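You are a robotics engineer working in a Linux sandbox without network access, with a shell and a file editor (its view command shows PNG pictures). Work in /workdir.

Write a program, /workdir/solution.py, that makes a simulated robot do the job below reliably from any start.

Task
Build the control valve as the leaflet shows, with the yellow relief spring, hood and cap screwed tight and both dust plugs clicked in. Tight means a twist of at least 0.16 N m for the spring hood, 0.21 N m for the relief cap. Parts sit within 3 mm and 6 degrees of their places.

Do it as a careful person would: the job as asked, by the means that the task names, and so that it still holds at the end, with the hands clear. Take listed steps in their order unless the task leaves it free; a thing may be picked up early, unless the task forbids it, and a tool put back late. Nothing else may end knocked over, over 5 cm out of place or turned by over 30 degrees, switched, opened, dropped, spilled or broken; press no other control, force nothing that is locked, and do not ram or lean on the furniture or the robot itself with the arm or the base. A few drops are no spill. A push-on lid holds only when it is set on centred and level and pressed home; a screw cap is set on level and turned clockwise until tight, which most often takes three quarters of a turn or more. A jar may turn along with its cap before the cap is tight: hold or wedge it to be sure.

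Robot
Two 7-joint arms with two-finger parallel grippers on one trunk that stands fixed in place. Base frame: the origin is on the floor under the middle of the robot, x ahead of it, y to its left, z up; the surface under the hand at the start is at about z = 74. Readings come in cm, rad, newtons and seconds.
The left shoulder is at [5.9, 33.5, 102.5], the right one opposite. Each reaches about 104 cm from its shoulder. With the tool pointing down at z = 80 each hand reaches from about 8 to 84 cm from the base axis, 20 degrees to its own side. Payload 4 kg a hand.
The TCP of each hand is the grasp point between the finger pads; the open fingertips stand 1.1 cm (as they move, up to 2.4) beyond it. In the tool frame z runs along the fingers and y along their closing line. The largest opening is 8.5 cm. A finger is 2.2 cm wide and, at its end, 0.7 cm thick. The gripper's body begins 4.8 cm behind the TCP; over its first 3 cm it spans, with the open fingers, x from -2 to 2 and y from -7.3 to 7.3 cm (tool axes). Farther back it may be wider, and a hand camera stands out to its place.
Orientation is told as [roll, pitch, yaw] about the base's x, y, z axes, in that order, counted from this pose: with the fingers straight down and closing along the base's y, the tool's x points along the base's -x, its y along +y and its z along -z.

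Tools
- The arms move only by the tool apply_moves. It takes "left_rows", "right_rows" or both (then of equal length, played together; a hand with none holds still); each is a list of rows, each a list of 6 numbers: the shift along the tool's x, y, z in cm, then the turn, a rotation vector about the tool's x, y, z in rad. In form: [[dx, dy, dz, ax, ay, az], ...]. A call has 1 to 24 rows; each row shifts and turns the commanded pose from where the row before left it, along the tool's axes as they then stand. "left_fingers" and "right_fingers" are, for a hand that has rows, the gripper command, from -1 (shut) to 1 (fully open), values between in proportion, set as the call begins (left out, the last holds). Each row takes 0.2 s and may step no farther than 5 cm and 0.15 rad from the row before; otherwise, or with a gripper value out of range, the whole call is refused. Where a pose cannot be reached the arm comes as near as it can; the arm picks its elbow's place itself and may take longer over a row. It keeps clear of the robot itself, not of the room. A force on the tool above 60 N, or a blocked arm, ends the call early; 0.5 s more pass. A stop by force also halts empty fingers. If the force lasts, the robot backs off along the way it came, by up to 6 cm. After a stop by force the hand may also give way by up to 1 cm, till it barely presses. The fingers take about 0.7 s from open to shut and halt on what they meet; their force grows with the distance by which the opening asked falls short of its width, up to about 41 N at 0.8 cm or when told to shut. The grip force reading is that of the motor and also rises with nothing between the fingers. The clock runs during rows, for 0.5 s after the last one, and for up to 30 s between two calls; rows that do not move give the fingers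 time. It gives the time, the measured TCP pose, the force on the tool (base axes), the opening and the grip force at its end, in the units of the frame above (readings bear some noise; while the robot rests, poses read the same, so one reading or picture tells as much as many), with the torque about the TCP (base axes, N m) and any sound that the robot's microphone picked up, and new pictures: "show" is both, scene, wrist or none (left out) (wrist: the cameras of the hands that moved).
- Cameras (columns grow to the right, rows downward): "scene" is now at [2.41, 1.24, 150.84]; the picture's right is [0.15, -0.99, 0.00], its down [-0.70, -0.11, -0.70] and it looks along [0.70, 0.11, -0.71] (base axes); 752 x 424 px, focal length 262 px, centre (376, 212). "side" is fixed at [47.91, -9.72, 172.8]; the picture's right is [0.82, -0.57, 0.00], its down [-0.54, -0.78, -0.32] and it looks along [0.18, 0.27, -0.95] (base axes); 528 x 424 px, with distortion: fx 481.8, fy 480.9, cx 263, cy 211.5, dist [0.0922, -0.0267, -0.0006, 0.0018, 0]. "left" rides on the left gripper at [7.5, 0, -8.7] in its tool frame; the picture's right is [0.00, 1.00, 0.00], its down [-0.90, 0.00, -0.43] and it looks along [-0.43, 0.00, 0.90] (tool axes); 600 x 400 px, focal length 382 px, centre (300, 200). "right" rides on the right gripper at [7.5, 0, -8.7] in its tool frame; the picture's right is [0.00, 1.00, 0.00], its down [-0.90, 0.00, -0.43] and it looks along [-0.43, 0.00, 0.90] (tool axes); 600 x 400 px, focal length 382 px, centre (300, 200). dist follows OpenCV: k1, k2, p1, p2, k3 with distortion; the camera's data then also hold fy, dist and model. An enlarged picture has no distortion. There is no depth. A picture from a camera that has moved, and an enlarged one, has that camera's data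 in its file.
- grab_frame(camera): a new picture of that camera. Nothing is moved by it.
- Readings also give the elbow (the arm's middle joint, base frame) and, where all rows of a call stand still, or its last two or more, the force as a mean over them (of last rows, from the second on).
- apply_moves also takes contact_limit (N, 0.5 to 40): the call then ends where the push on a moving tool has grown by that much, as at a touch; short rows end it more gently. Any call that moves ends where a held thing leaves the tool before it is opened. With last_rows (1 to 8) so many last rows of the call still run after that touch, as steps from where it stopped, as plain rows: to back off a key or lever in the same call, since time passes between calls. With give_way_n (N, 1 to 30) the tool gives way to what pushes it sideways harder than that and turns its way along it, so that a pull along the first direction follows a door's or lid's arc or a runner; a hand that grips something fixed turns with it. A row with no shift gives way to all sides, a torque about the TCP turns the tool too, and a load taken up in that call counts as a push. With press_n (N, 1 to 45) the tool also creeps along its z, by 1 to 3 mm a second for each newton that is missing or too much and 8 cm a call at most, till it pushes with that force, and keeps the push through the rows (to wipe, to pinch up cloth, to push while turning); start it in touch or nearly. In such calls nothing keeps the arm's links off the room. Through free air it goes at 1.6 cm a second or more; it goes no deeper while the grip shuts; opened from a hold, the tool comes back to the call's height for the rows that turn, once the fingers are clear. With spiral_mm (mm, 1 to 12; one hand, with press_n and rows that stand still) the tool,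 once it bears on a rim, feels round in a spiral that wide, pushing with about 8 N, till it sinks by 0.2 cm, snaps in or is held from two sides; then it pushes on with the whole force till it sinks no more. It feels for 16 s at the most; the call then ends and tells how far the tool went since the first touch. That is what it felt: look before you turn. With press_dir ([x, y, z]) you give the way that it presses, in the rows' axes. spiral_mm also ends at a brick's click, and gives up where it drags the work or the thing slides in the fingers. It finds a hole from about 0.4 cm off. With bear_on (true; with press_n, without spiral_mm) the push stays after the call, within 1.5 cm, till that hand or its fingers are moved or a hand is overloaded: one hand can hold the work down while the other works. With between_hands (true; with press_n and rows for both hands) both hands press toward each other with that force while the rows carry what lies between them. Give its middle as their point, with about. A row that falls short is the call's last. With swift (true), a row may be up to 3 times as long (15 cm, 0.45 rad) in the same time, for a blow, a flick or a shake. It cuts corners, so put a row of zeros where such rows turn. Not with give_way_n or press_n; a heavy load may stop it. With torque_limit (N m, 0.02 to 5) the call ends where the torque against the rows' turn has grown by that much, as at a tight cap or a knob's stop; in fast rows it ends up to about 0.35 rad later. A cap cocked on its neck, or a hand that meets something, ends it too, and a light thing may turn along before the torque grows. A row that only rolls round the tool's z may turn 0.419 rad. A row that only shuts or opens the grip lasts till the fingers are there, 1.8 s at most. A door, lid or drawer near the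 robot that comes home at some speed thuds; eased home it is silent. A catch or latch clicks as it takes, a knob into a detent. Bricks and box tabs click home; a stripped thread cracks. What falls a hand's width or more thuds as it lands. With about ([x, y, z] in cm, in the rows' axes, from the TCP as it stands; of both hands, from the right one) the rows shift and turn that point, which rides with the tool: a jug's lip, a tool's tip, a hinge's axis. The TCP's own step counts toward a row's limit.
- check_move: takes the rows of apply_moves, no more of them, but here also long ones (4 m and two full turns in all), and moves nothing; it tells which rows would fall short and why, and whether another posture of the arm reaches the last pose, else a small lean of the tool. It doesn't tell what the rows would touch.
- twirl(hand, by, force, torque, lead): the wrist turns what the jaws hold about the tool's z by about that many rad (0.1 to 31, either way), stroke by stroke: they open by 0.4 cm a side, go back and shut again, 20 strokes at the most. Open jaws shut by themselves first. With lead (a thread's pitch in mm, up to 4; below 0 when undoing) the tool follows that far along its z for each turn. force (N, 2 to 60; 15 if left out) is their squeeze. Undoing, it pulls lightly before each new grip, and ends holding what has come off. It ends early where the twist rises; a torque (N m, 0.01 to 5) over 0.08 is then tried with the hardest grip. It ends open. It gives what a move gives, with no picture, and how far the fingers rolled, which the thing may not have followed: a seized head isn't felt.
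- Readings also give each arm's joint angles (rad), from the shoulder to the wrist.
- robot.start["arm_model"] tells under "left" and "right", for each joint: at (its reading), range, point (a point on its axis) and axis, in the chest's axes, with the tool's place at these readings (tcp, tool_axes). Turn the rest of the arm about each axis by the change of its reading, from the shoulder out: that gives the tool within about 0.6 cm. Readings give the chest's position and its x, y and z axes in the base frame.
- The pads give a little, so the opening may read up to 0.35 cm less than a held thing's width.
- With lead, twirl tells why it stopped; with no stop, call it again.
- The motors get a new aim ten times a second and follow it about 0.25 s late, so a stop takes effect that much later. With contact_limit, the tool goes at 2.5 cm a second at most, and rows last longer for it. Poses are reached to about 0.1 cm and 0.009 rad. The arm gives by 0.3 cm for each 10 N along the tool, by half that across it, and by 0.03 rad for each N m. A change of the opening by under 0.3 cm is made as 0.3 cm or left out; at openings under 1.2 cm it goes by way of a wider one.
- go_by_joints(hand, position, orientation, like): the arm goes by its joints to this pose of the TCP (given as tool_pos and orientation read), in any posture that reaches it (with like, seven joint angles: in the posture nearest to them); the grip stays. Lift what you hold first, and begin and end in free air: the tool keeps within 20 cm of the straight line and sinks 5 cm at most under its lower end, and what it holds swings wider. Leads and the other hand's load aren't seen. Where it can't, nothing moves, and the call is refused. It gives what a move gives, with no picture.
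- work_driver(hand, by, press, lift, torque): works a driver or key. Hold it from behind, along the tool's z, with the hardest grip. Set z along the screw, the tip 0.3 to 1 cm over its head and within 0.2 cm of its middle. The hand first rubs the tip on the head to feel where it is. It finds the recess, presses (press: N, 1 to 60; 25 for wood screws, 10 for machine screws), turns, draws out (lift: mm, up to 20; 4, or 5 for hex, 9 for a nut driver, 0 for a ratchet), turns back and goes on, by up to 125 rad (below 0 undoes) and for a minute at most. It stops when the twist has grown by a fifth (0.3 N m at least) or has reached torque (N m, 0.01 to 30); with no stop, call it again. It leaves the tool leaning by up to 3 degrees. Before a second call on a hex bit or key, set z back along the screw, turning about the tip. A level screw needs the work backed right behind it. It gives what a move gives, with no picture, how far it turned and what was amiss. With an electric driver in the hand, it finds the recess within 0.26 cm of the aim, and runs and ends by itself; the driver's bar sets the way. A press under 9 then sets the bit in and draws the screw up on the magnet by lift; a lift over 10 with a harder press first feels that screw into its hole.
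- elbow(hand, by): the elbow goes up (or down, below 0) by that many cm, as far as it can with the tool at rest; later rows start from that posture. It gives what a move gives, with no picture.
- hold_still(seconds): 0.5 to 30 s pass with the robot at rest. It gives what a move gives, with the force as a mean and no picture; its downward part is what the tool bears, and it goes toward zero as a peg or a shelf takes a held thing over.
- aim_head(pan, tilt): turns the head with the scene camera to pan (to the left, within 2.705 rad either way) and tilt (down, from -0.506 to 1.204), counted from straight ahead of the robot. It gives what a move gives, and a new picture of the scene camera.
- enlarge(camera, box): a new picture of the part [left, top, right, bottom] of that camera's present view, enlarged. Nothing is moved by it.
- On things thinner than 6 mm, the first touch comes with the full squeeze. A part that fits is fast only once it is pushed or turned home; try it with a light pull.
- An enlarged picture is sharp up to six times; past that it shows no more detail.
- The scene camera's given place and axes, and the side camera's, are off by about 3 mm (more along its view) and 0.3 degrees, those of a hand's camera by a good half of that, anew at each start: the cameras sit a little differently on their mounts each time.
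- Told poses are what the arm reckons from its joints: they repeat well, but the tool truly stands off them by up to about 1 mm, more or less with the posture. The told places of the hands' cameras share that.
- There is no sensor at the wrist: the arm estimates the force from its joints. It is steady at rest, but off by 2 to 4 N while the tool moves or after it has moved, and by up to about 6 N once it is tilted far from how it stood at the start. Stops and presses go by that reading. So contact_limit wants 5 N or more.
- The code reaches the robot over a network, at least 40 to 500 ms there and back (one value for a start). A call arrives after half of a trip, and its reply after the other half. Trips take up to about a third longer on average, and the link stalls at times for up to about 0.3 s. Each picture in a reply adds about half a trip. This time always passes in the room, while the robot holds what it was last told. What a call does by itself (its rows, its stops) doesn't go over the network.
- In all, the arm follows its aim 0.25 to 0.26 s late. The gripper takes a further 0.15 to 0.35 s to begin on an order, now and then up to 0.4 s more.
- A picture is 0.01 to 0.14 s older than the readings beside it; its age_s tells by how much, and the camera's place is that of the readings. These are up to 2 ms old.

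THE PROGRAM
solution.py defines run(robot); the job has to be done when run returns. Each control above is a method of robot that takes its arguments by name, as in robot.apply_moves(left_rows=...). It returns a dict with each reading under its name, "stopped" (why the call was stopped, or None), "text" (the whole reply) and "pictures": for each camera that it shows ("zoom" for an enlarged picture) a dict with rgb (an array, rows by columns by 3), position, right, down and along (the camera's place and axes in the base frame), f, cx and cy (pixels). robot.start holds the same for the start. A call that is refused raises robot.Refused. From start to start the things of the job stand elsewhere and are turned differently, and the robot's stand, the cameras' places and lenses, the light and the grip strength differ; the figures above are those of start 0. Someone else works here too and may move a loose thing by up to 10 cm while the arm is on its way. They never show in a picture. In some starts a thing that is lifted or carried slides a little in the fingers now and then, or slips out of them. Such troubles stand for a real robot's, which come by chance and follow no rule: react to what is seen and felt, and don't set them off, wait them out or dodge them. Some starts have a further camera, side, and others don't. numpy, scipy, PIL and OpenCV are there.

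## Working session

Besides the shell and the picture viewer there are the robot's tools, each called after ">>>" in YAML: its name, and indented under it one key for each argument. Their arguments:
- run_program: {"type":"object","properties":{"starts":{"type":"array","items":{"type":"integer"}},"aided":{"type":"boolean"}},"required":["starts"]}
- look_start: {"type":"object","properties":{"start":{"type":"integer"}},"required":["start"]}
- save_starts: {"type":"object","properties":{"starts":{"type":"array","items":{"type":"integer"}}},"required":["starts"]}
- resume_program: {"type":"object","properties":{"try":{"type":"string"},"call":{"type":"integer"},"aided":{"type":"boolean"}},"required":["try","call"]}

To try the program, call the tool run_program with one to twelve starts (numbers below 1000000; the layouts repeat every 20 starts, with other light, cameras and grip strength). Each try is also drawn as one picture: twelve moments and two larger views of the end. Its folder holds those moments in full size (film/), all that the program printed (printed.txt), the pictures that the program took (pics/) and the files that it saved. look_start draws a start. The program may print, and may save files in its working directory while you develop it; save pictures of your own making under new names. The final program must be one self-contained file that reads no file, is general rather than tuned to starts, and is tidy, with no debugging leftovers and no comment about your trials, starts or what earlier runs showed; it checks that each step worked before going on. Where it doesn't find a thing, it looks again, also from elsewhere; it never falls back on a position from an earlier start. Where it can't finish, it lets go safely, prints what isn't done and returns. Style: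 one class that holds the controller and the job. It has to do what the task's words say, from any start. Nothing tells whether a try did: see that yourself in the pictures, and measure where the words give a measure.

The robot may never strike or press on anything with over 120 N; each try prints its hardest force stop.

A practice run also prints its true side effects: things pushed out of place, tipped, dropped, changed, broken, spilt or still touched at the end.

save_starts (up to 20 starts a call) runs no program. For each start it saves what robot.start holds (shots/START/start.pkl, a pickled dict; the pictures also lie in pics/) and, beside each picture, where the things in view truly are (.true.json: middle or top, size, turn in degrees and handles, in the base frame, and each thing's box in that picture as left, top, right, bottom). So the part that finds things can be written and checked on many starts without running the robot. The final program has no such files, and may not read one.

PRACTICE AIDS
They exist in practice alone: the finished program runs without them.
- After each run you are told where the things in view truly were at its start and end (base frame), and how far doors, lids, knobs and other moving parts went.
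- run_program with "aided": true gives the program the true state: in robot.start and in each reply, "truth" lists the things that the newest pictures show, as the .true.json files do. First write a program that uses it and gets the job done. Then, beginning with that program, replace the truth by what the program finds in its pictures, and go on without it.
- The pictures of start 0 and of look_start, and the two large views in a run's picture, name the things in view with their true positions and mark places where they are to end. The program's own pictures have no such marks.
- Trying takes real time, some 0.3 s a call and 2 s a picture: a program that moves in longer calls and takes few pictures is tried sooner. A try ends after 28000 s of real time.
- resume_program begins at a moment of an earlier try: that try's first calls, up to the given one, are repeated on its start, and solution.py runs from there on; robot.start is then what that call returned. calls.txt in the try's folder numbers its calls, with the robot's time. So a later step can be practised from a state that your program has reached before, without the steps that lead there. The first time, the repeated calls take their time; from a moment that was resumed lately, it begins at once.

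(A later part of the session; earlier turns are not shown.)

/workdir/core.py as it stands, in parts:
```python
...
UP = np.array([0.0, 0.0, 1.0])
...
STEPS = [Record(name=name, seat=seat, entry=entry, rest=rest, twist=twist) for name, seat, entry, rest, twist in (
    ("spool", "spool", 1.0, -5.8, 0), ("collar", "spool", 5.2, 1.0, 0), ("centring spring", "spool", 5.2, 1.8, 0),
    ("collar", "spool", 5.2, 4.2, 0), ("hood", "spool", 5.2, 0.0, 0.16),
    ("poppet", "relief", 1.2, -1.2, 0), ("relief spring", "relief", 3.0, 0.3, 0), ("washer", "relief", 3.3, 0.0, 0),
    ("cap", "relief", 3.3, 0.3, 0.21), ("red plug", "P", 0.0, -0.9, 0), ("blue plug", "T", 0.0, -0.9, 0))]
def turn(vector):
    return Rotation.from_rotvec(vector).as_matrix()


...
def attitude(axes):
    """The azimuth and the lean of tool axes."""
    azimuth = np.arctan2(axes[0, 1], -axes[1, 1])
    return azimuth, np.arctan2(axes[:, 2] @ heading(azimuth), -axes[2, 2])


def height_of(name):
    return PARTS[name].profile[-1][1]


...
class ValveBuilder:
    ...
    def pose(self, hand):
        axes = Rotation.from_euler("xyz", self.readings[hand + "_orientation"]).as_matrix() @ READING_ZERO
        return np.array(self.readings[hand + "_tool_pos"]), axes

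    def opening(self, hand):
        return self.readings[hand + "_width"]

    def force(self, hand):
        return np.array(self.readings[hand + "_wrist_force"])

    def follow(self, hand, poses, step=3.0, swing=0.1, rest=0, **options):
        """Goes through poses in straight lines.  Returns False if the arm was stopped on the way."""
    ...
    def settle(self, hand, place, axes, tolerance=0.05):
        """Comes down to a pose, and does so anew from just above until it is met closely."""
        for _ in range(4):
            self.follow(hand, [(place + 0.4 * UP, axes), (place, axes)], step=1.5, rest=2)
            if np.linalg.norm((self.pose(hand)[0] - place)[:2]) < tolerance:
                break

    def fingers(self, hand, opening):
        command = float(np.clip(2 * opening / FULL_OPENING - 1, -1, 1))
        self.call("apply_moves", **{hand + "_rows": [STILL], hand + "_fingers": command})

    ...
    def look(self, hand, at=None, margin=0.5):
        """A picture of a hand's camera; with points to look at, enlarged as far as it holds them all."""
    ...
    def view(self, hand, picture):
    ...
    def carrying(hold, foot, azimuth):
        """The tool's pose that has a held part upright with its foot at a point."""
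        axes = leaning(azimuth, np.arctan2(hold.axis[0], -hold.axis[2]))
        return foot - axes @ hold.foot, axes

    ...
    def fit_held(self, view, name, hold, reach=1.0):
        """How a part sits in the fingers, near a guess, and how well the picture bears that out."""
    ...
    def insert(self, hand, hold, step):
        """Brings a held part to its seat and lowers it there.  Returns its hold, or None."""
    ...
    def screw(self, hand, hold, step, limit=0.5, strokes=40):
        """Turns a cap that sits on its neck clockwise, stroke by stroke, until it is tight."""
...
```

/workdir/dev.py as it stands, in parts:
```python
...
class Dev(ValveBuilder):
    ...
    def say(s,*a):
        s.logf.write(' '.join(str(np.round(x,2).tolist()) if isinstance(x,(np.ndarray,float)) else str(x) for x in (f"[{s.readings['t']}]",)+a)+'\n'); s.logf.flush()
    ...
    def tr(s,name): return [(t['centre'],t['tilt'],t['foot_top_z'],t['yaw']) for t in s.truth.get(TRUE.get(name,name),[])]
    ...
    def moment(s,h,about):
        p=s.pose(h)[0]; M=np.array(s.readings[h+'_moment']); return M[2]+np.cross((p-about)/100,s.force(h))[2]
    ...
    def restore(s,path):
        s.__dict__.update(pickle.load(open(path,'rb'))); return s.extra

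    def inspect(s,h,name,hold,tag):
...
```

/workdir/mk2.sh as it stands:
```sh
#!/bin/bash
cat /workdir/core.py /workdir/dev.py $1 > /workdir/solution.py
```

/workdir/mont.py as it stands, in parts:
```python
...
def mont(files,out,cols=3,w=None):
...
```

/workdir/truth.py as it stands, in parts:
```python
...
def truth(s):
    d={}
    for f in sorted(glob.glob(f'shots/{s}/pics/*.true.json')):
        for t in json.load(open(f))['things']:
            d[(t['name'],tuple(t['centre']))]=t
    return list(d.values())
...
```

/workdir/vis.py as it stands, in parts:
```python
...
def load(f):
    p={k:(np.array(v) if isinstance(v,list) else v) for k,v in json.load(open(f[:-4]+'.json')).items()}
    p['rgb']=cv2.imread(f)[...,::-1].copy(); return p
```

```bash
cd /workdir
grep -h "heard\|SLIDE\|FAILED\|NOT FOUND\|left the tool\|leaves" runs/012*/log.txt | sed 's/\[[0-9.]*\]//' | cut -c1-200 | sort | uniq -c | sort -rn | head -20; for k in 10 12 13 14; do echo "--- $k"; grep -n -B14 -A3 "SLIDE\|FAILED\|NOT FOUND" runs/012_start$k/log.txt | cut -c1-190 | tail -32; done
```

```text
     20     ! apply_moves  ['heard: snap']
      1  FAILED poppet [([62.9, 17.9, 74.5], 96, [73.6, 75.5], -18.0)]
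      1  FAILED hood [([71.0, 8.0, 89.7], 0, [86.8, 92.6], -85.0)]
      1  FAILED cap [([70.9, 11.7, 86.3], 0, [84.5, 88.2], -68.0)]
      1  FAILED cap [([60.7, -22.0, 78.2], 0, [76.4, 80.1], -99.0)]
      1     ! apply_moves stopped in row 6 (right hand): the held thing left the tool; the commanded pose is now the measured one []
      1     ! apply_moves stopped in row 5 (left hand): the held thing left the tool; the commanded pose is now the measured one []
--- 10
98-[406.6]    lifted cap v59 TRUTH-model [-0.01, -0.05, -0.04] tilt 0 | fit [-0.02, -0.0, 0.11] 0.7 0.79 w 2.88
99-[411.5] body 0.92 [-0.04, -0.02, 0.0] 82.5
100-[414.5]    above cap v61 TRUTH-model [0.04, -0.05, -0.28] tilt 4 | fit [-0.13, -0.0, 0.34] 3.47 0.78 w 2.88
101-[420.2]    ! apply_moves stopped in row 11 (right hand): the force on the tool changed by as mu []
102-[420.2] inserted cap [0.07, -0.01, 1.64] 0.3 [-1.4, 0.2, -0.2]
103-[422.3] inserted cap [0.09, 0.05, 1.6] 0.3 [-3.7, -1.6, 11.6]
104-[425.1]    above cap v62 TRUTH-model [-0.0, -0.07, -0.27] tilt 2 | fit [-0.18, -0.0, 0.26] 1.65 0.82 w 2.88
105-[430.8]    ! apply_moves stopped in row 11 (right hand): the force on the tool changed by as mu []
106-[430.8] inserted cap [0.03, 0.09, 1.26] 0.3 [-1.1, 2.7, -0.9]
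107-[432.7] inserted cap [0.02, 0.1, 1.26] 0.3 [-2.3, 2.8, 9.8]
108-[435.5]    above cap v63 TRUTH-model [-0.04, -0.04, -0.28] tilt 0 | fit [-0.25, -0.0, 0.22] -0.48 0.9 w 2.88
109-[443.2]    ! apply_moves stopped in row 12 (right hand): the force on the tool changed by as mu []
110-[443.2] inserted cap [0.02, 0.05, 1.26] 0.3 [0.3, 1.0, -0.5]
111-[445.2] inserted cap [0.03, 0.06, 1.25] 0.3 [-1.4, 0.1, 8.8]
112:[448.0] FAILED cap [([70.9, 11.7, 86.3], 0, [84.5, 88.2], -68.0)]
--- 12
52-[185.4]    lifted hood v33 TRUTH-model [-0.2, -0.05, -0.06] tilt 0 | fit [-0.11, 0.0, 0.07] 0.14 0.93 w 3.67
53-[190.1] body 0.98 [0.03, -0.06, 0.0] 7.5
54-[192.3]    above hood v35 TRUTH-model [-0.22, 0.05, 0.0] tilt 0 | fit [-0.12, 0.0, 0.08] 0.05 0.89 w 3.67
55-[198.9]    ! apply_moves stopped in row 19 (left hand): the force on the tool changed by as muc []
56-[198.9] inserted hood [-0.1, -0.06, 0.95] 0.0 [0.8, 0.2, 0.4]
57-[200.6] inserted hood [0.05, -0.09, 0.94] 0.0 [-3.5, 0.4, 11.9]
58-[203.9]    above hood v36 TRUTH-model [-0.17, 0.05, -0.06] tilt 0 | fit [-0.13, 0.0, 0.06] -0.19 0.9 w 3.67
59-[212.0]    ! apply_moves stopped in row 19 (left hand): the force on the tool changed by as muc []
60-[212.0] inserted hood [0.03, 0.02, 0.95] 0.0 [0.5, 0.2, 0.2]
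61-[213.7] inserted hood [0.07, -0.01, 0.94] 0.0 [-2.2, 2.0, 11.6]
62-[217.1]    above hood v37 TRUTH-model [-0.2, -0.02, -0.02] tilt 1 | fit [-0.12, 0.0, 0.06] -0.12 0.9 w 3.67
63-[226.8]    ! apply_moves stopped in row 20 (left hand): the force on the tool changed by as muc []
64-[226.8] inserted hood [0.08, -0.03, 0.94] 0.0 [0.3, -0.4, 0.8]
65-[228.5] inserted hood [0.14, -0.06, 0.95] 0.0 [-1.8, 0.1, 11.8]
66:[231.8] FAILED hood [([71.0, 8.0, 89.7], 0, [86.8, 92.6], -85.0)]
--- 13
83-[300.5] grip 3.04 [0.8, 0.4, -0.2] [0.05, 0.03, -0.05]
84-[300.5]    gripped washer v50 TRUTH-model [-0.01, -0.05, 0.03] tilt 1 | fit [-0.15, -0.01, 0.16] -0.13 0.92 w 3.04
85-[302.9]    lifted washer v51 TRUTH-model [0.0, -0.03, 0.01] tilt 1 | fit [0.01, -0.02, -0.03] 3.01 0.92 w 3.04
86-[306.8] body 0.98 [-0.0, -0.04, 0.0] 45.0
87-[309.2]    above washer v53 TRUTH-model [-0.03, -0.04, 0.05] tilt 0 | fit [-0.05, -0.03, 0.06] 1.84 0.98 w 3.04
88-[314.4] inserted washer [0.07, -0.04, 0.43] 0.5 [0.6, 1.2, 0.3]
89-[317.9] after [([71.0, 1.8, 81.5], 0, [81.4, 81.7], -122.0)]
90-[317.9] CHECKPOINT 8
91-[317.9] == cap 1.01 right 0.5
92-[323.1] pick cap right 0.5 48.0 [60.09, -21.82, 76.4] [-0.11, 0.08, 0.0] 0.92   T [([60.2, -21.9, 78.2], 0, [76.4, 80.1], -102.0)]
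93-[330.1] grip 2.88 [0.2, 0.5, 0.8] [-0.02, 0.03, -0.01]
94-[330.1]    gripped cap v56 TRUTH-model [0.02, -0.07, 0.05] tilt 0 | fit [-0.05, -0.0, 0.1] 0.32 0.85 w 2.88
95-[333.2]    ! apply_moves stopped in row 6 (right hand): the held thing left the tool; the commanded pose is now the measured one []
96-[333.2]    lifted cap v57 TRUTH-model [0.13, -0.65, -2.59] tilt 0 | fit [0.09, 0.06, 0.07] 1.4 0.46 w 0.0
97:[337.4] FAILED cap [([60.7, -22.0, 78.2], 0, [76.4, 80.1], -99.0)]
98-[337.4] CHECKPOINT 9
99-[337.4] == red plug 0.65 left 0.33
100-[348.7] pick red plug left 0.33 0.0 [66.38, 34.59, 76.4] [-0.82, 0.89, 0.0] 0.07   T [([73.6, 31.6, 77.3], 0, [76.4, 78.3], -56.0)]
--- 14
53-[174.6]    above hood v35 TRUTH-model [0.01, -0.04, -0.05] tilt 0 | fit [-0.13, -0.01, 0.16] 0.21 0.95 w 3.64
54-[180.8]    ! apply_moves stopped in row 19 (left hand): the force on the tool changed by as muc []
55-[180.8] inserted hood [0.08, 0.09, 0.71] 0.0 [-0.3, 1.8, 0.2]
56-[186.2] stroke hood 0 True 59.85 [-1.0, 2.9, 4.2] 3.6
57-[197.4] stroke hood 1 True 60.15 [-2.5, 5.2, 4.6] 3.64
58-[202.7] tight False
59-[205.6] after [([71.0, 18.2, 84.9], 0, [82.0, 87.8], 176.0)]
60-[205.6] CHECKPOINT 5
61-[205.6] == poppet 0.43 left 0.41
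62-[210.7] pick poppet left 0.41 -15.0 [64.09, 21.49, 74.0] [-0.01, -0.01, 0.0] 0.85   T [([64.1, 21.5, 76.1], 0, [74.0, 78.2], -2.0)]
63-[216.3] grip 0.6 [0.1, -0.1, -0.5] [0.06, 0.02, 0.03]
64-[216.3]    gripped poppet v38 TRUTH-model [0.01, -0.03, -0.01] tilt 0 | fit [-0.13, 0.0, 0.25] 0.33 0.58 w 0.6
65-[218.4]    lifted poppet v39 TRUTH-model [0.0, -0.07, 0.02] tilt 0 | fit [-0.15, 0.0, 0.28] 0.37 0.6 w 0.6
66-[220.1]    ! apply_moves stopped in row 5 (left hand): the held thing left the tool; the commanded pose is now the measured one []
67:[220.1] FAILED poppet [([62.9, 17.9, 74.5], 96, [73.6, 75.5], -18.0)]
68-[220.1] CHECKPOINT 6
69-[220.1] == relief spring 0.08 right 0.41
70-[229.6] pick relief spring right 0.41 15.0 [77.48, -18.33, 76.4] [0.08, -0.03, 0.0] 0.88   T [([77.4, -18.3, 77.9], 0, [76.4, 79.4], -66.0)]
```

```bash
cd /workdir && cat > tmp/stats.py <<'EOF'
import pickle,glob,numpy as np,sys
from collections import defaultdict
D=defaultdict(list)
for f in sorted(glob.glob(f'runs/{sys.argv[1]}*/records.pkl')):
    R=pickle.load(open(f,'rb')); prev=None
    for r in R:
        if r['tag']=='gripped': prev=r; D[r['name']].append(r['err']); 
        elif r['tag'] in('lifted','above') and (np.linalg.norm(r['err']-prev['err'])>.17 or r['truth']['tilt']>1): print(f[5:17],r['tag'],r['name'],r['n'],np.round(prev['err'],2),np.round(r['err'],2),r['truth']['tilt'])
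        if r['tag']=='gripped' and (np.linalg.norm(r['err'])>.15 or r['truth']['tilt']>1): print(f[5:17],'  GRIP',r['name'],r['n'],np.round(r['err'],2),r['truth']['tilt'])
for k,v in D.items(): print(k,np.round(np.mean(v,0),2),np.round(np.std(v,0),2))
EOF
python tmp/stats.py 012; grep -h "pick " runs/012*/log.txt | awk '{print}' | python -c "
import sys,re
from collections import defaultdict
D=defaultdict(list)
for l in sys.stdin:
    m=re.search(r'pick (.*?) (left|right).*\] \[(.*?)\] ([\d.]+) ',l); D[m[1]].append(float(m[4]))
for k,v in D.items(): print(k,sorted(v))
"; grep -c "pick " runs/012*/log.txt
```

```text
012_start10/ above cap 61 [-0.02 -0.04  0.01] [ 0.04 -0.05 -0.28] 4
012_start10/ above cap 62 [-0.02 -0.04  0.01] [-0.   -0.07 -0.27] 2
012_start10/ above cap 63 [-0.02 -0.04  0.01] [-0.04 -0.04 -0.28] 0
012_start11/ above red plug 66 [0.12 0.01 0.05] [-0.03  0.08 -0.07] 0
012_start12/   GRIP spool 8 [-0.15  0.03 -0.04] 0
012_start12/   GRIP collar 14 [-0.18 -0.07 -0.02] 0
012_start12/   GRIP centring spring 20 [-0.04  0.16 -0.  ] 0
012_start12/ above centring spring 23 [-0.04  0.16 -0.  ] [-0.03 -0.02  0.01] 0
012_start12/   GRIP collar 26 [-0.15  0.07 -0.03] 1
012_start12/   GRIP hood 32 [-0.21  0.   -0.02] 0
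012_start13/ above collar 29 [-0.02 -0.07 -0.02] [-0.    0.01 -0.03] 2
012_start13/   GRIP relief spring 44 [ 0.13 -0.02  0.07] 1
012_start13/ lifted cap 57 [ 0.02 -0.07  0.05] [ 0.13 -0.65 -2.59] 0
012_start13/ above red plug 66 [ 0.04  0.01 -0.02] [-0.1   0.14 -0.05] 0
012_start14/ above centring spring 23 [-0.   -0.01  0.03] [-0.07  0.01  0.22] 0
012_start14/ above washer 52 [-0.13 -0.03 -0.07] [-0.05  0.07 -0.05] 2
012_start14/ above washer 53 [-0.13 -0.03 -0.07] [-0.15  0.04 -0.04] 10
012_start14/ above washer 54 [-0.13 -0.03 -0.07] [-0.09  0.02 -0.04] 15
012_start15/   GRIP collar 26 [-0.16  0.05  0.03] 0
012_start5/r   GRIP centring spring 20 [-0.15 -0.    0.06] 0
012_start5/r   GRIP poppet 38 [-0.15 -0.04  0.03] 1
012_start5/r   GRIP relief spring 44 [-0.18 -0.02  0.03] 0
012_start5/r above washer 54 [-0.09 -0.04 -0.07] [-0.08 -0.06  0.04] 10
012_start5/r above cap 60 [-0.02 -0.09 -0.04] [-0.11  0.01  0.13] 0
012_start5/r   GRIP blue plug 70 [-0.1  -0.11  0.05] 0
012_start6/r   GRIP collar 26 [-0.05 -0.12 -0.16] 0
012_start6/r   GRIP poppet 40 [-0.04 -0.15 -0.01] 1
012_start6/r   GRIP washer 52 [ 0.08 -0.05 -0.13] 0
012_start6/r   GRIP blue plug 73 [-0.01 -0.15  0.01] 0
012_start7/r above collar 29 [-0.01  0.02  0.02] [-0.    0.03 -0.08] 4
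012_start7/r   GRIP hood 32 [-0.1   0.02  0.11] 0
012_start7/r above cap 59 [-0.02  0.01 -0.06] [-0.   -0.02 -0.13] 2
012_start9/r   GRIP spool 8 [ 0.14 -0.08 -0.04] 0
012_start9/r   GRIP red plug 63 [ 0.13 -0.    0.12] 0
spool [ 0.01 -0.02 -0.01] [0.08 0.04 0.03]
collar [-0.04 -0.01 -0.01] [0.07 0.05 0.04]
centring spring [-0.06  0.    0.04] [0.05 0.06 0.02]
hood [-0.02  0.   -0.02] [0.1  0.03 0.04]
poppet [-0.01 -0.   -0.02] [0.07 0.07 0.03]
relief spring [-0.   -0.    0.02] [0.09 0.07 0.03]
washer [-0.03 -0.02 -0.05] [0.06 0.06 0.06]
cap [-0.01 -0.01 -0.01] [0.05 0.06 0.05]
red plug [ 0.02 -0.   -0.  ] [0.06 0.02 0.06]
blue plug [-0.01 -0.03  0.01] [0.06 0.08 0.04]
spool [0.93, 0.93, 0.95, 0.95, 0.96, 0.96, 0.96, 0.96, 0.96, 0.97, 0.97, 0.98]
collar [0.65, 0.7, 0.71, 0.71, 0.74, 0.75, 0.75, 0.75, 0.75, 0.77, 0.8, 0.81, 0.83, 0.83, 0.84, 0.85, 0.85, 0.86, 0.87, 0.87, 0.88, 0.88, 0.91, 0.93]
centring spring [0.72, 0.78, 0.79, 0.8, 0.8, 0.81, 0.82, 0.82, 0.82, 0.84, 0.86, 0.89]
hood [0.15, 0.56, 0.62, 0.63, 0.64, 0.67, 0.68, 0.69, 0.7, 0.71, 0.71, 0.72, 0.86]
poppet [0.67, 0.76, 0.77, 0.79, 0.79, 0.79, 0.8, 0.8, 0.8, 0.83, 0.85]
relief spring [0.86, 0.88, 0.88, 0.93, 0.94, 0.94, 0.95, 0.96, 0.96, 0.97, 1.0]
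washer [0.68, 0.77, 0.81, 0.87, 0.9, 0.9, 0.91, 0.93, 0.93, 0.94, 0.95]
cap [0.02, 0.82, 0.82, 0.86, 0.86, 0.86, 0.87, 0.89, 0.91, 0.91, 0.92, 0.94]
red plug [0.07, 0.79, 0.8, 0.85, 0.87, 0.87, 0.88, 0.89, 0.93, 0.93, 0.94]
blue plug [0.87, 0.87, 0.88, 0.89, 0.91, 0.92, 0.92, 0.93, 0.93, 0.95]
runs/012_start10/log.txt:10
runs/012_start11/log.txt:11
runs/012_start12/log.txt:5
runs/012_start13/log.txt:12
runs/012_start14/log.txt:11
runs/012_start15/log.txt:11
runs/012_start3/log.txt:11
runs/012_start5/log.txt:11
runs/012_start6/log.txt:12
runs/012_start7/log.txt:11
runs/012_start8/log.txt:11
runs/012_start9/log.txt:11
```

```bash
cd /workdir && grep -h "inserted\|spiralled\|pressed\|snap" runs/012_start{3,5,6,9}/log.txt | cut -c1-100 | awk '{$1="";print}' | tail -64; grep -h "pick " runs/012_start{6,8,13}/log.txt | awk '$0 ~ / 0\.[0-4][0-9]? +T/' | cut -c1-200
```

```text
 inserted spool [-0.01, -0.03, -5.75] -5.8 [0.4, -2.9, 0.5]
 inserted collar [0.04, -0.04, 1.02] 1.0 [1.2, -0.2, 2.2]
 inserted centring spring [-0.04, 0.03, 1.81] 1.8 [0.0, -1.2, 0.3]
 inserted collar [0.03, -0.04, 4.23] 4.2 [0.2, -0.3, 1.2]
 inserted hood [0.05, -0.01, 0.65] 0.0 [0.6, -1.2, -0.2]
 inserted poppet [-0.01, -0.01, -1.19] -1.2 [1.9, 0.0, 1.3]
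 inserted relief spring [0.02, -0.02, 0.24] 0.3 [1.8, 0.4, -0.4]
 inserted washer [0.05, 0.05, 1.0] 0.49 [-1.7, -1.5, 6.3]
 inserted washer [-0.02, 0.03, 0.43] 0.49 [1.3, 1.1, 0.5]
 inserted cap [0.05, -0.03, 1.16] 0.3 [0.7, 0.4, 1.0]
 inserted red plug [-0.03, -0.06, -0.2] -0.9 [0.5, -0.6, 1.0]
 pressed 12 [-0.02, -0.07, -0.23] [-3.8, 1.1, 12.0]
 pressed 25 [-0.01, -0.07, -0.48] [-8.7, 2.9, 25.0]
 ! apply_moves ['heard: snap']
 pressed top [0.04, -0.03, 0.95] [-17.3, 6.4, 45.8]
 inserted blue plug [-0.01, -0.0, -0.37] -0.9 [1.7, 0.5, -1.1]
 pressed 12 [-0.03, 0.03, -0.49] [-3.5, -2.2, 12.0]
 ! apply_moves ['heard: snap']
 pressed 25 [0.02, 0.03, -0.94] [-9.1, -6.0, 24.3]
 pressed top [0.04, 0.02, 0.91] [-15.2, -8.4, 44.7]
 inserted spool [0.0, 0.11, -5.75] -5.8 [5.8, 2.5, 0.3]
 inserted collar [0.06, 0.01, 1.09] 1.01 [1.6, 0.7, 2.3]
 inserted centring spring [0.04, 0.01, 1.88] 1.8 [2.3, 0.6, 2.4]
 inserted collar [-0.04, 0.01, 4.37] 4.2 [0.5, -0.1, 4.7]
 inserted hood [0.04, 0.11, 0.68] 0.0 [2.5, 2.5, -1.2]
 inserted poppet [0.01, 0.01, -1.15] -1.2 [0.4, -0.5, 4.0]
 inserted relief spring [0.01, 0.01, 0.26] 0.3 [0.2, 1.1, 1.9]
 inserted washer [0.01, 0.01, 0.52] 0.47 [0.2, -0.9, 2.1]
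 inserted cap [0.08, -0.03, 1.29] 0.3 [0.8, 0.9, 2.1]
 inserted cap [0.03, -0.04, 1.28] 0.3 [-1.0, -2.8, 13.3]
 inserted cap [0.09, -0.05, 1.3] 0.3 [0.2, -0.1, 1.4]
 inserted cap [0.08, 0.02, 1.3] 0.3 [-1.1, -2.8, 12.7]
 inserted cap [-0.01, 0.03, 0.97] 0.3 [0.3, -0.1, 1.4]
 inserted red plug [0.05, 0.03, -0.21] -0.9 [3.0, -0.7, 0.2]
 pressed 12 [0.05, 0.01, -0.33] [-2.5, 1.7, 11.9]
 ! apply_moves ['heard: snap']
 pressed 25 [0.06, -0.01, -0.89] [-9.9, 2.8, 24.3]
 pressed top [0.04, -0.02, 0.96] [-17.7, 6.3, 45.0]
 inserted blue plug [0.0, -0.02, -0.27] -0.9 [-0.3, 0.3, 0.8]
 pressed 12 [0.03, 0.02, -0.37] [-5.2, -2.5, 12.7]
 ! apply_moves ['heard: snap']
 pressed 25 [0.05, 0.01, -0.86] [-10.1, -5.1, 25.1]
 pressed top [0.01, 0.0, 1.11] [-18.6, -9.6, 45.7]
 inserted spool [0.06, 0.02, -5.69] -5.8 [1.5, -0.2, 2.3]
 inserted collar [0.05, -0.03, 1.13] 1.07 [1.1, -2.0, 1.2]
 inserted centring spring [0.05, -0.02, 1.87] 1.8 [-2.5, 0.0, 1.5]
 inserted collar [0.05, -0.01, 4.35] 4.2 [-2.3, -0.9, 2.4]
 inserted hood [0.09, 0.0, 0.71] 0.0 [-2.5, -1.1, 0.9]
 inserted poppet [0.07, -0.09, -1.04] -1.2 [1.5, -3.0, 2.3]
 inserted relief spring [0.0, 0.01, 0.32] 0.3 [-0.6, -0.2, 0.0]
 inserted washer [0.02, -0.01, 0.46] 0.45 [-0.6, -0.2, 0.0]
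 inserted cap [0.03, 0.09, 1.32] 0.3 [-0.4, 0.3, 0.2]
 inserted cap [0.03, 0.09, 1.34] 0.3 [-2.1, 0.3, 11.8]
 inserted cap [0.03, -0.02, 0.99] 0.3 [0.5, 0.4, 0.3]
 inserted red plug [0.03, -0.05, -0.23] -0.9 [-1.4, -0.5, 1.1]
 pressed 12 [0.04, -0.03, -0.31] [-5.3, 1.3, 12.0]
 ! apply_moves ['heard: snap']
 pressed 25 [0.06, -0.05, -0.94] [-10.8, 3.9, 25.1]
 pressed top [0.08, -0.04, 0.99] [-20.2, 7.8, 44.9]
 inserted blue plug [0.02, 0.01, -0.22] -0.9 [-0.6, 1.7, -0.2]
 pressed 12 [0.03, 0.02, -0.27] [-5.5, -1.0, 11.2]
 ! apply_moves ['heard: snap']
 pressed 25 [0.05, 0.02, -0.76] [-12.2, -6.3, 25.3]
 pressed top [0.02, -0.11, 1.09] [-19.9, -9.8, 44.7]
[166.5] pick hood left 0.33 0.0 [64.78, 36.64, 76.4] [-0.82, 0.94, 0.0] 0.15   T [([64.1, 33.1, 79.3], 0, [76.4, 82.2], -68.0)]
[348.7] pick red plug left 0.33 0.0 [66.38, 34.59, 76.4] [-0.82, 0.89, 0.0] 0.07   T [([73.6, 31.6, 77.3], 0, [76.4, 78.3], -56.0)]
```

```bash
cd /workdir && ls runs/012_start3/pics | grep png | head -14; python - <<'EOF'
import glob,mont
fs=[]
for k in (3,8,11,14):
    a=sorted(glob.glob(f'runs/012_start{k}/pics/*.png')); a=[x for x in a if '/000_' not in x]
    fs+=[a[2],a[3],a[5]]
mont.mont(fs,'tmp/m.png',3,600)
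EOF
```

```text
000_left.png
000_right.png
000_scene.png
000_side.png
006_left.png
008_right.png
012_left.png
016_left.png
018_left.png
025_right.png
030_zoom.png
036_zoom.png
038_zoom.png
041_left.png
```

View /workdir/tmp/m.png

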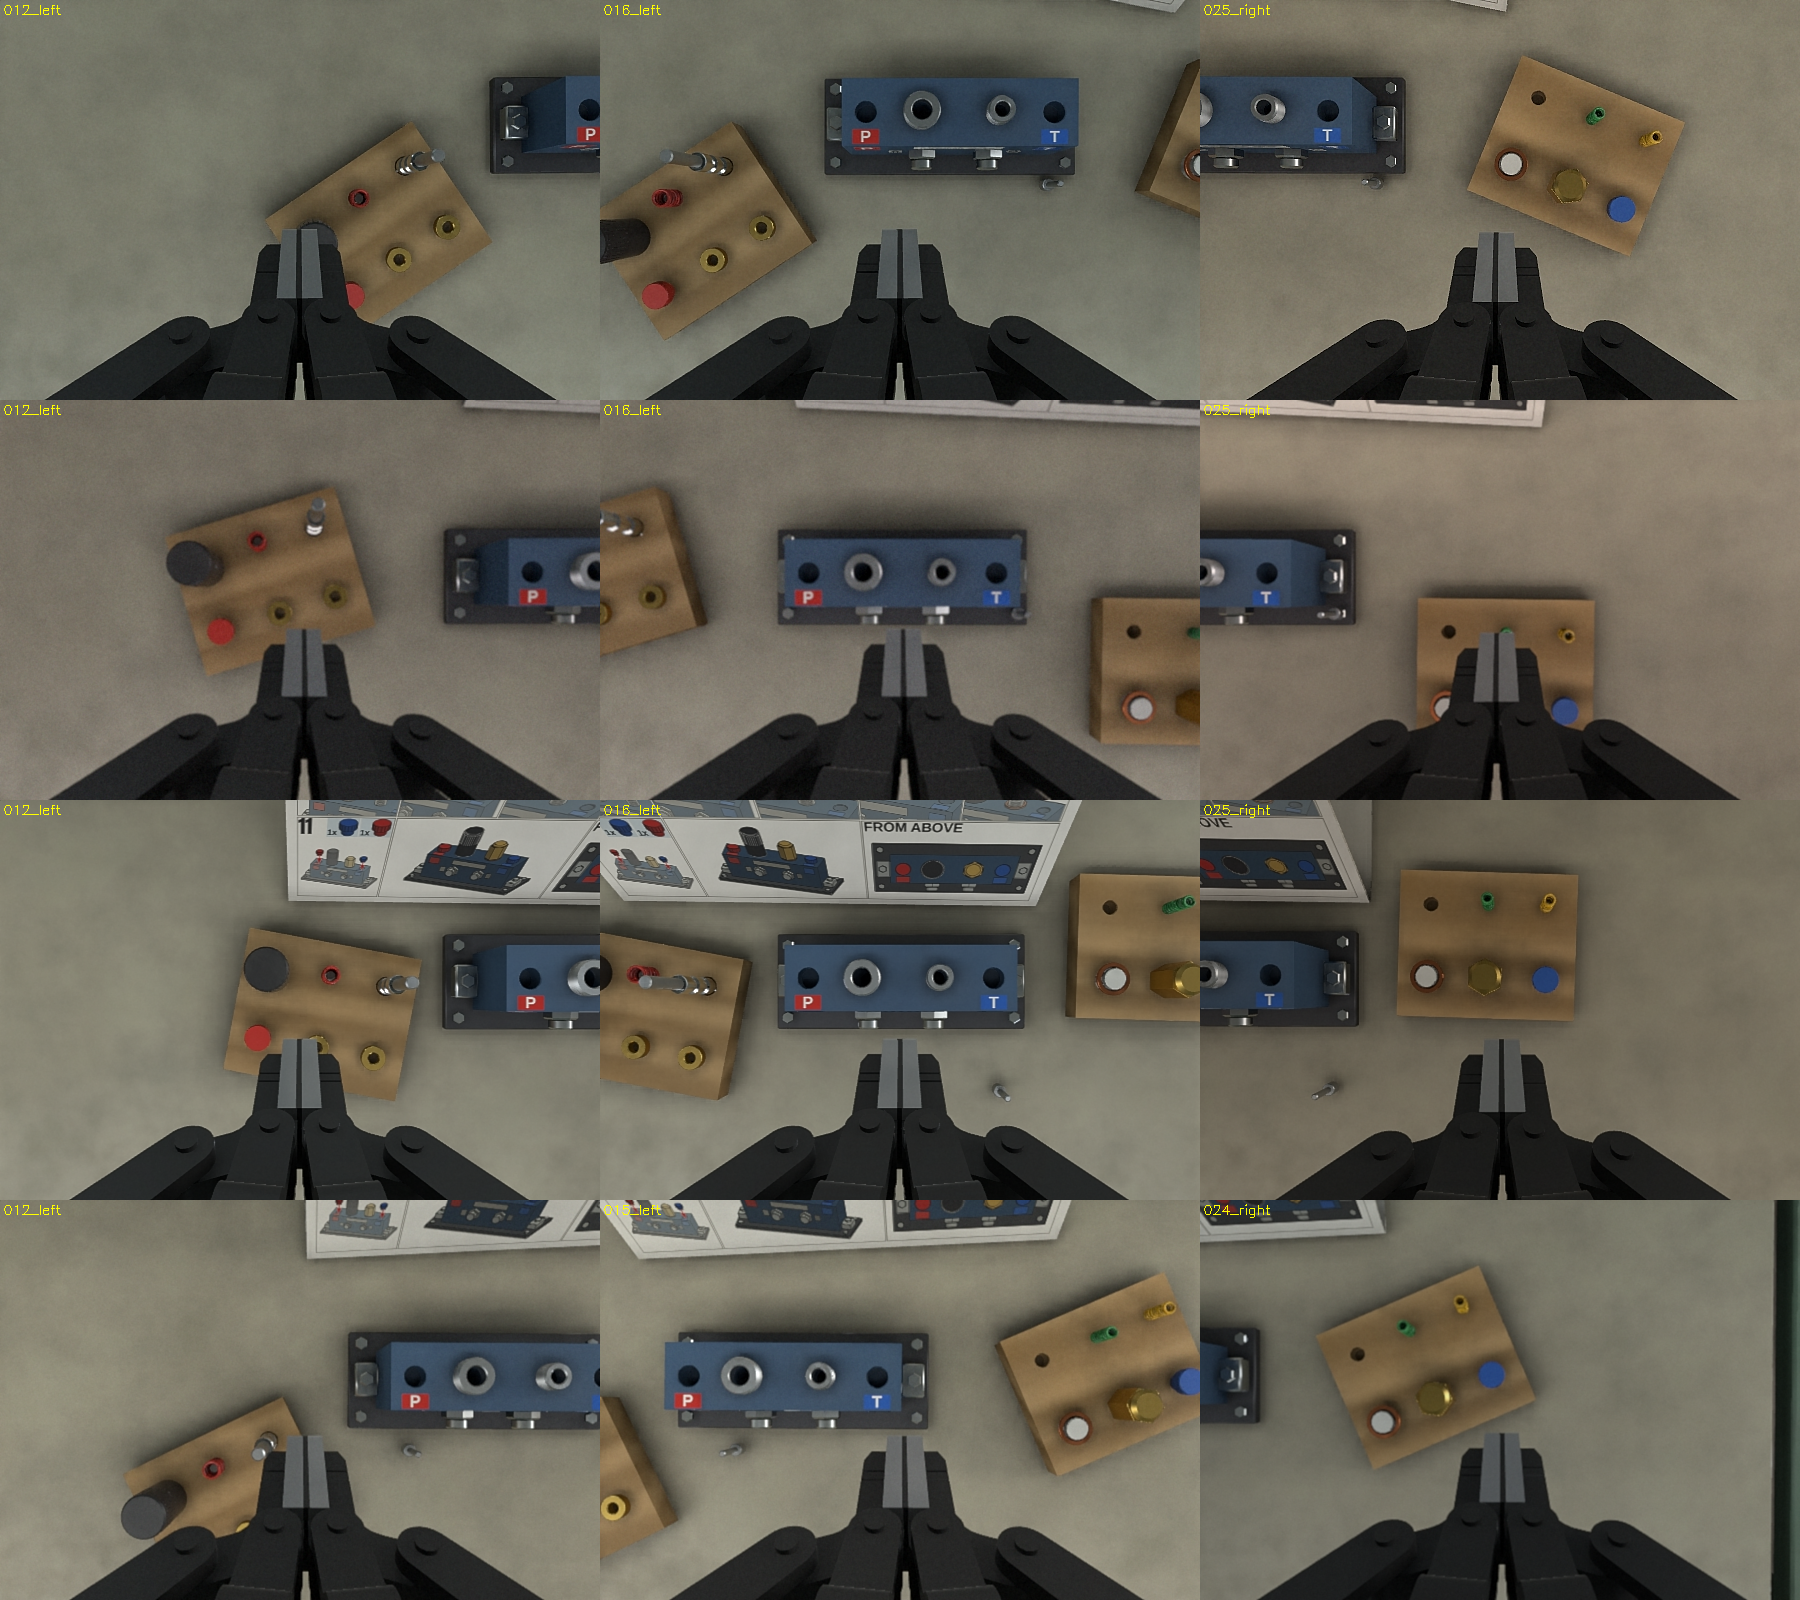

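```bash
cd /workdir
python - <<'EOF'
import pickle
st=pickle.load(open('shots/0/start.pkl','rb')); print(st['arm_model']['left']['range'])
EOF
cat > tmp/heldtest.py <<'EOF'
import sys; sys.path.insert(0,'.')
from core import *
import core,pickle,glob
from collections import defaultdict
def mkview(img,v):
    s=ValveBuilder.__new__(ValveBuilder); s.lens={'left':Record(axes=np.eye(3),shift=np.zeros(3),roll=0,place=np.zeros(3))}; s.readings={'left_width':v['opening']}
    w=s.view('left',dict(rgb=img,right=v['axes'][:,0],down=v['axes'][:,1],along=v['axes'][:,2],position=v['eye'],f=v['f'],cx=0,cy=0))
    w.__dict__.update(v); return s,w
if __name__=='__main__':
  D=defaultdict(list)
  for f in sorted(glob.glob('runs/012*/records.pkl')):
    d=f[:-11]; seen=set()
    for r in pickle.load(open(f,'rb')):
        if r['tag']=='gripped': seen=set(); ref=None
        if r['tag'] in seen or r['tag'] not in('gripped','above') or r['truth']['tilt']>1 or np.linalg.norm(r['err'])>.24: continue
        if len(sys.argv)>1 and r['name'] not in sys.argv[1:]: continue
        seen.add(r['tag'])
        s,v=mkview(cv2.imread(f"{d}r{r['n']:03d}.png")[...,::-1],r['view']); h=r['hold']
        g,q=s.fit_held(v,r['name'],h)
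        side=np.cross([0,1,0],h.axis)*-1; H=height_of(r['name'])
        e=np.array([(g.foot-h.foot)@side,(g.foot-h.foot)@h.axis,np.degrees(np.arctan2(np.cross(h.axis,g.axis)[1],h.axis@g.axis)),(g.foot+H*g.axis-h.foot-H*h.axis)@side,q])
        D[r['name'],r['tag']].append(e)
        if r['tag']=='gripped': ref=e
        elif ref is not None: D[r['name'],'diff'].append(e-ref)
  np.set_printoptions(precision=2,suppress=True,linewidth=150)
  for k,v in sorted(D.items()): print(k,len(v),'mean',np.mean(v,0),'sd',np.std(v,0))
EOF
time python tmp/heldtest.py
```

```text
[[-3.05433, 3.05433], [-2.19911, 2.19911], [-3.05433, 3.05433], [0.03491, 2.53073], [-3.05433, 3.05433], [-2.04204, 2.04204], [-3.05433, 3.05433]]
('blue plug', 'above') 10 mean [-0.01 -0.   -0.82  0.02  0.8 ] sd [0.03 0.06 0.27 0.03 0.05]
('blue plug', 'diff') 10 mean [ 0.    0.03 -0.18  0.01 -0.04] sd [0.02 0.02 0.51 0.01 0.05]
('blue plug', 'gripped') 10 mean [-0.01 -0.03 -0.64  0.01  0.84] sd [0.04 0.05 0.39 0.03 0.03]
('cap', 'above') 8 mean [ 0.   -0.04 -0.06  0.01  0.87] sd [0.05 0.06 0.61 0.01 0.06]
('cap', 'diff') 8 mean [-0.01  0.02 -0.17  0.01  0.07] sd [0.04 0.01 0.64 0.   0.07]
('cap', 'gripped') 11 mean [ 0.01 -0.06  0.22 -0.    0.81] sd [0.03 0.05 0.32 0.02 0.04]
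('centring spring', 'above') 12 mean [-0.07  0.14 -2.97  0.05  0.82] sd [0.06 0.13 0.35 0.05 0.05]
('centring spring', 'diff') 12 mean [ 0.04  0.27 -0.54  0.06  0.05] sd [0.04 0.15 2.   0.06 0.04]
('centring spring', 'gripped') 12 mean [-0.11 -0.12 -2.43 -0.01  0.76] sd [0.06 0.14 1.97 0.05 0.04]
('collar', 'above') 22 mean [-0.1  -0.19 -1.3  -0.08  0.92] sd [0.05 0.04 0.37 0.05 0.02]
('collar', 'diff') 22 mean [0.04 0.18 0.81 0.03 0.02] sd [0.02 0.09 0.6  0.02 0.04]
('collar', 'gripped') 24 mean [-0.14 -0.37 -2.07 -0.11  0.89] sd [0.05 0.11 0.77 0.05 0.06]
('hood', 'above') 12 mean [-0.07 -0.19  0.14 -0.08  0.88] sd [0.03 0.06 0.2  0.04 0.04]
('hood', 'diff') 12 mean [-0.01  0.   -0.15  0.    0.08] sd [0.06 0.02 0.65 0.01 0.06]
('hood', 'gripped') 12 mean [-0.06 -0.19  0.29 -0.08  0.8 ] sd [0.06 0.05 0.5  0.03 0.07]
('poppet', 'above') 10 mean [0.18 0.04 2.38 0.01 0.61] sd [0.28 0.19 3.14 0.06 0.06]
('poppet', 'diff') 10 mean [0.13 0.11 1.25 0.04 0.04] sd [0.23 0.15 2.82 0.04 0.08]
('poppet', 'gripped') 11 mean [ 0.04 -0.1   1.06 -0.03  0.58] sd [0.14 0.14 1.55 0.05 0.08]
('red plug', 'above') 10 mean [-0.03 -0.07 -0.6  -0.01  0.84] sd [0.03 0.07 0.55 0.03 0.05]
('red plug', 'diff') 10 mean [ 0.01 -0.    0.49 -0.    0.02] sd [0.01 0.03 0.38 0.   0.04]
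('red plug', 'gripped') 10 mean [-0.04 -0.07 -1.09 -0.01  0.82] sd [0.04 0.07 0.58 0.03 0.05]
('relief spring', 'above') 11 mean [ 0.17 -0.14  0.67  0.14  0.72] sd [0.27 0.22 2.18 0.18 0.06]
('relief spring', 'diff') 11 mean [ 0.28 -0.15  3.23  0.11  0.02] sd [0.29 0.35 3.62 0.17 0.07]
('relief spring', 'gripped') 11 mean [-0.11  0.01 -2.57  0.02  0.7 ] sd [0.15 0.17 2.93 0.06 0.05]
('spool', 'above') 12 mean [-0.02 -0.07  0.03 -0.02  0.87] sd [0.04 0.08 0.24 0.06 0.05]
('spool', 'diff') 12 mean [-0.   -0.01 -0.   -0.    0.  ] sd [0.01 0.05 0.11 0.02 0.02]
('spool', 'gripped') 12 mean [-0.01 -0.06  0.03 -0.02  0.87] sd [0.04 0.08 0.21 0.05 0.04]
('washer', 'above') 10 mean [-0.01 -0.05  2.84 -0.03  0.91] sd [0.04 0.09 1.27 0.04 0.04]
('washer', 'diff') 10 mean [0.01 0.05 1.61 0.   0.06] sd [0.04 0.15 3.16 0.04 0.04]
('washer', 'gripped') 11 mean [-0.02 -0.1   1.14 -0.03  0.85] sd [0.04 0.16 2.58 0.04 0.06]
real	0m20.986s
user	0m40.060s
sys	0m0.466s
```

```bash
cd /workdir && for k in 3 5 6 7 8 9 10 11 12 13 14 15; do echo "s$k" $(grep -h "calib\|\] body 0.9. 0" runs/012_start$k/log.txt | cut -d' ' -f2-); python - <<EOF
import re,numpy as np
L=open('runs/012_start$k/log.txt').read()
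c=np.array(eval(re.search(r'body \S+ \S+ (\[.*?\]) \[',L)[1])); o=[]
for m in re.finditer(r'\] body (\S+) (\[.*?\]) (\S+)\n',L):
    c=c+eval(m[2]); o.append('%+.0f,%+.0f'%tuple(100*((c[:2]-[1,0]+2.5)%5-2.5)))
print('    ',*o)
EOF
done; grep -h "washer" runs/012_start5/log.txt | cut -c1-150;  grep -h "washer" runs/012_start14/log.txt | cut -c1-150
```

```text
s3 calib True [-0.29, -0.1, -0.0] 0.02 calib True [-0.11, 0.2, 0.04] -0.05 body 0.98 0.98 [76.05, -0.01, 81.39] [1.0, 0.0, 0.0]
     +7,-1 +5,-1 +8,+0 +3,-1 +5,-2 +4,-5 -0,-5 +3,-10 +4,-1 +7,+1 +2,-4
s5 calib True [-0.11, -0.14, 0.0] 0.02 calib True [0.1, 0.21, 0.02] -0.01 body 0.98 0.99 [71.06, 5.04, 81.38] [1.0, -0.0, 0.0]
     +5,+5 +4,+6 +4,+6 +4,+4 +5,+3 +7,+5 +7,+5 +9,+6 +4,+4 +6,+5 +6,+3
s6 calib True [-0.18, -0.21, 0.07] 0.01 calib True [0.1, 0.17, -0.33] -0.01 body 0.99 0.99 [70.99, 4.94, 81.34] [1.0, 0.0, 0.0]
     -2,-11 +1,-6 -3,-8 +1,+8 +1,-9 -1,+7 -3,+8 -1,+6 -1,+6 -5,+0 -2,+6
s7 calib True [-0.22, 0.01, 0.3] 0.02 calib True [-0.17, 0.13, -0.11] 0.01 body 0.98 0.98 [70.96, 4.98, 81.35] [1.0, -0.0, 0.0]
     -6,-4 +2,-1 +1,-3 +3,-3 -3,-3 -0,-5 -2,-4 -2,+0 +2,-3 -5,+2 +2,-2
s8 calib True [-0.22, -0.25, -0.19] -0.01 calib True [0.02, 0.18, -0.17] 0.03 body 0.97 0.97 [71.03, 4.97, 81.3] [1.0, -0.0, 0.0]
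     +2,-4 +1,-3 +1,-3 +1,-3 +3,-8 +6,-9 +6,-7 +1,-7 +9,-7 +3,+3 +8,-7
s9 calib True [-0.05, -0.09, -0.1] 0.01 calib True [0.02, -0.07, -0.27] 0.02 body 0.99 0.99 [70.92, 5.06, 81.31] [1.0, -0.0, 0.0]
     -9,+6 -7,+9 -6,+8 -8,+6 -10,+5 -8,+14 -7,+1 -6,+0 -5,-2 -6,+9 -3,-6
s10 calib True [0.11, 0.03, -0.18] -0.01 calib True [0.17, 0.23, -0.05] -0.03 body 0.97 0.97 [70.93, 14.95, 81.3] [1.0, -0.0, 0.0]
     -9,-6 -7,-3 -7,-5 -3,-3 -2,-2 -9,-4 -8,-4 -4,-1 -8,-3
s11 calib True [0.21, -0.13, -0.24] -0.01 calib True [0.08, -0.02, 0.14] -0.01 body 0.99 0.99 [70.9, 5.02, 81.32] [1.0, 0.0, 0.0]
     -12,-2 -9,-0 -9,+1 -10,-0 -11,+2 +0,+3 -2,+2 -1,+2 +0,+3 -10,+3 +2,+2
s12 calib True [-0.01, -0.24, -0.2] 0.02 calib True [-0.13, 0.03, 0.24] 0.01 body 0.99 0.99 [71.15, 4.89, 81.47] [1.0, -0.0, 0.0]
     +14,-10 +14,-5 +13,+2 +16,-6 +19,-12
s13 calib True [-0.23, -0.03, -0.29] -0.0 calib True [-0.01, -0.09, -0.12] 0.01 body 0.99 0.99 [70.98, 5.05, 81.26] [1.0, -0.0, 0.0]
     -7,+1 -5,+1 -5,+3 -4,+4 -5,+5 -4,+3 -5,+2 -5,-2 -6,-2 -6,-1
s14 calib True [-0.16, -0.28, 0.14] -0.01 calib True [0.04, 0.02, -0.09] -0.01 body 0.97 0.98 [70.96, 14.96, 81.31] [1.0, 0.0, 0.0]
     -7,-6 -6,-3 -6,-4 -5,-5 -7,-8 +11,-5 +11,-1 +11,+7 -5,+3 +10,-2
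s15 calib True [0.02, 0.01, -0.08] 0.06 calib True [0.1, 0.16, -0.13] 0.04 body 0.98 0.98 [71.01, 14.99, 81.31] [1.0, 0.0, 0.0]
     -1,-3 -1,-5 -1,-6 -1,-4 -1,-3 -5,-3 -3,-2 -4,-1 -2,+5 -2,-3 -1,+0
[43.0] loose [('spool', [70.0, 29.0, 74.5]), ('red plug', [62.3, 39.6, 76.4]), ('blue plug', [66.2, -30.6, 76.4]), ('relief spring', [72.8, -28.3, 76.
[282.5] == washer 0.44 right 0.33
[289.5] pick washer right 0.33 -37.5 [62.76, -20.1, 77.2] [0.06, 0.1, 0.0] 0.95   T [([62.7, -20.2, 77.3], 0, [77.2, 77.5], -71.0)]
[295.5]    gripped washer v50 TRUTH-model [-0.09, -0.04, -0.07] tilt 0 | fit [-0.02, 0.01, -0.06] -1.22 0.92 w 3.07
[297.8]    lifted washer v51 TRUTH-model [-0.12, -0.09, -0.01] tilt 0 | fit [-0.1, 0.01, 0.01] 1.24 0.93 w 3.07
[305.6]    above washer v53 TRUTH-model [-0.14, -0.09, -0.04] tilt 0 | fit [-0.07, -0.02, 0.01] 1.7 0.93 w 3.07
[312.1] inserted washer [0.05, 0.05, 1.0] 0.49 [-1.7, -1.5, 6.3]
[314.6]    above washer v54 TRUTH-model [-0.08, -0.06, 0.04] tilt 10 | fit [-0.07, -0.03, -0.03] -4.61 0.92 w 3.07
[322.5] inserted washer [-0.02, 0.03, 0.43] 0.49 [1.3, 1.1, 0.5]
[41.9] loose [('red plug', [53.9, 42.1, 76.4]), ('collar', [58.8, 32.2, 76.4]), ('collar', [56.4, 37.1, 76.4]), ('centring spring', [62.6, 40.2, 76.4]
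[254.6] == washer 0.47 right 0.41
[260.9] pick washer right 0.41 -30.0 [66.66, -11.02, 77.2] [0.06, -0.02, 0.0] 0.91   T [([66.6, -11.0, 77.3], 0, [77.2, 77.5], -66.0)]
[266.4]    gripped washer v49 TRUTH-model [-0.13, -0.03, -0.07] tilt 0 | fit [-0.05, 0.03, 0.09] 0.29 0.86 w 3.08
[268.5]    lifted washer v50 TRUTH-model [-0.12, 0.05, 0.03] tilt 0 | fit [-0.11, -0.0, 0.12] 0.88 0.88 w 3.08
[275.4]    above washer v52 TRUTH-model [-0.05, 0.07, -0.05] tilt 2 | fit [-0.06, -0.04, 0.08] 1.57 0.93 w 3.0
[280.2] inserted washer [0.04, 0.0, 1.15] 0.54 [-2.5, -3.8, 5.1]
[282.6]    above washer v53 TRUTH-model [-0.15, 0.04, -0.04] tilt 10 | fit [-0.04, -0.04, -0.01] -0.21 0.91 w 3.0
[288.8] inserted washer [-0.0, -0.01, 0.91] 0.54 [-3.5, -1.5, 5.1]
[291.2]    above washer v54 TRUTH-model [-0.09, 0.02, -0.04] tilt 15 | fit [0.08, -0.0, -0.17] -3.08 0.84 w 3.0
[295.9] inserted washer [0.0, 0.0, 0.88] 0.54 [-1.4, -2.2, 4.8]
```

```bash
cd /workdir && grep "CHECKPOINT cap" runs/012_start5/log.txt; t=$(grep "CHECKPOINT cap" runs/012_start5/log.txt | sed 's/\[\(.*\)\].*/\1/'); grep " $t s" runs/012_start5/calls.txt
cat > exp/e9.py <<'EOF'
def resume(robot,path):
    s=Dev.__new__(Dev); s.robot=robot; s.readings=dict(robot.start); s.logf=open('log.txt','w'); s.n=0; s.views=[]
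    return s,s.restore(path)
def run(robot):
    s,e=resume(robot,'/workdir/runs/012_start5/cp_cap.pkl'); h,hold=e['h'],e['hold']; step=STEPS[8]
    seat=s.seat('relief'); az=attitude(s.aim[h][1])[0]
    def foot():
        p,R=s.pose(h); return p+R@hold.foot-seat
    s.say('rest',foot())
    for off in([.2,0,0],[-.2,0,0],[0,.25,0],[0,-.25,0],[.25,.2,0],[0,0,0]):
        s.follow(h,[s.carrying(hold,seat+1.7*UP,az)],step=.5); s.settle(h,*s.carrying(hold,seat+off+1.6*UP,az))
        s.follow(h,[s.carrying(hold,seat+off+.3*UP,az)],step=.2,contact_limit=6); s.say('touch',off,foot(),s.force(h))
        R=s.pose(h)[1]
        s.follow(h,[],rest=2,press_n=9,spiral_mm=4,press_dir=(R.T@-UP).tolist()); s.say('spiral',foot(),s.force(h),s.readings['text'][:0])
        s.inspect(h,'cap',hold,'sp')
    s.say('tight',s.screw(h,hold,step,limit=.5)); s.look(h); s.say(s.tr('cap'))
    for k,lim in enumerate((.5,.7,.9,1.2,1.5,2,3,4)):
        p,R=s.aim[h]
        poses=[(seat+turn(-a*UP)@(p-seat),turn(-a*UP)@R) for a in np.linspace(0,np.radians(20),21)[1:]]
        ok=s.follow(h,poses,swing=.1,torque_limit=lim)
        q,Q=s.pose(h); s.say('strip',lim,ok,np.degrees(attitude(Q)[0]-attitude(R)[0]),'F',s.force(h),s.moment(h,seat),s.opening(h))
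        s.fingers(h,4.2); s.look(h); s.say(s.tr('cap')); s.aim[h]=s.pose(h)
        s.fingers(h,0)
    s.fingers(h,5)
EOF
./mk2.sh exp/e9.py
```

```text
[358.7] CHECKPOINT cap
211 358.7 s apply_moves
```

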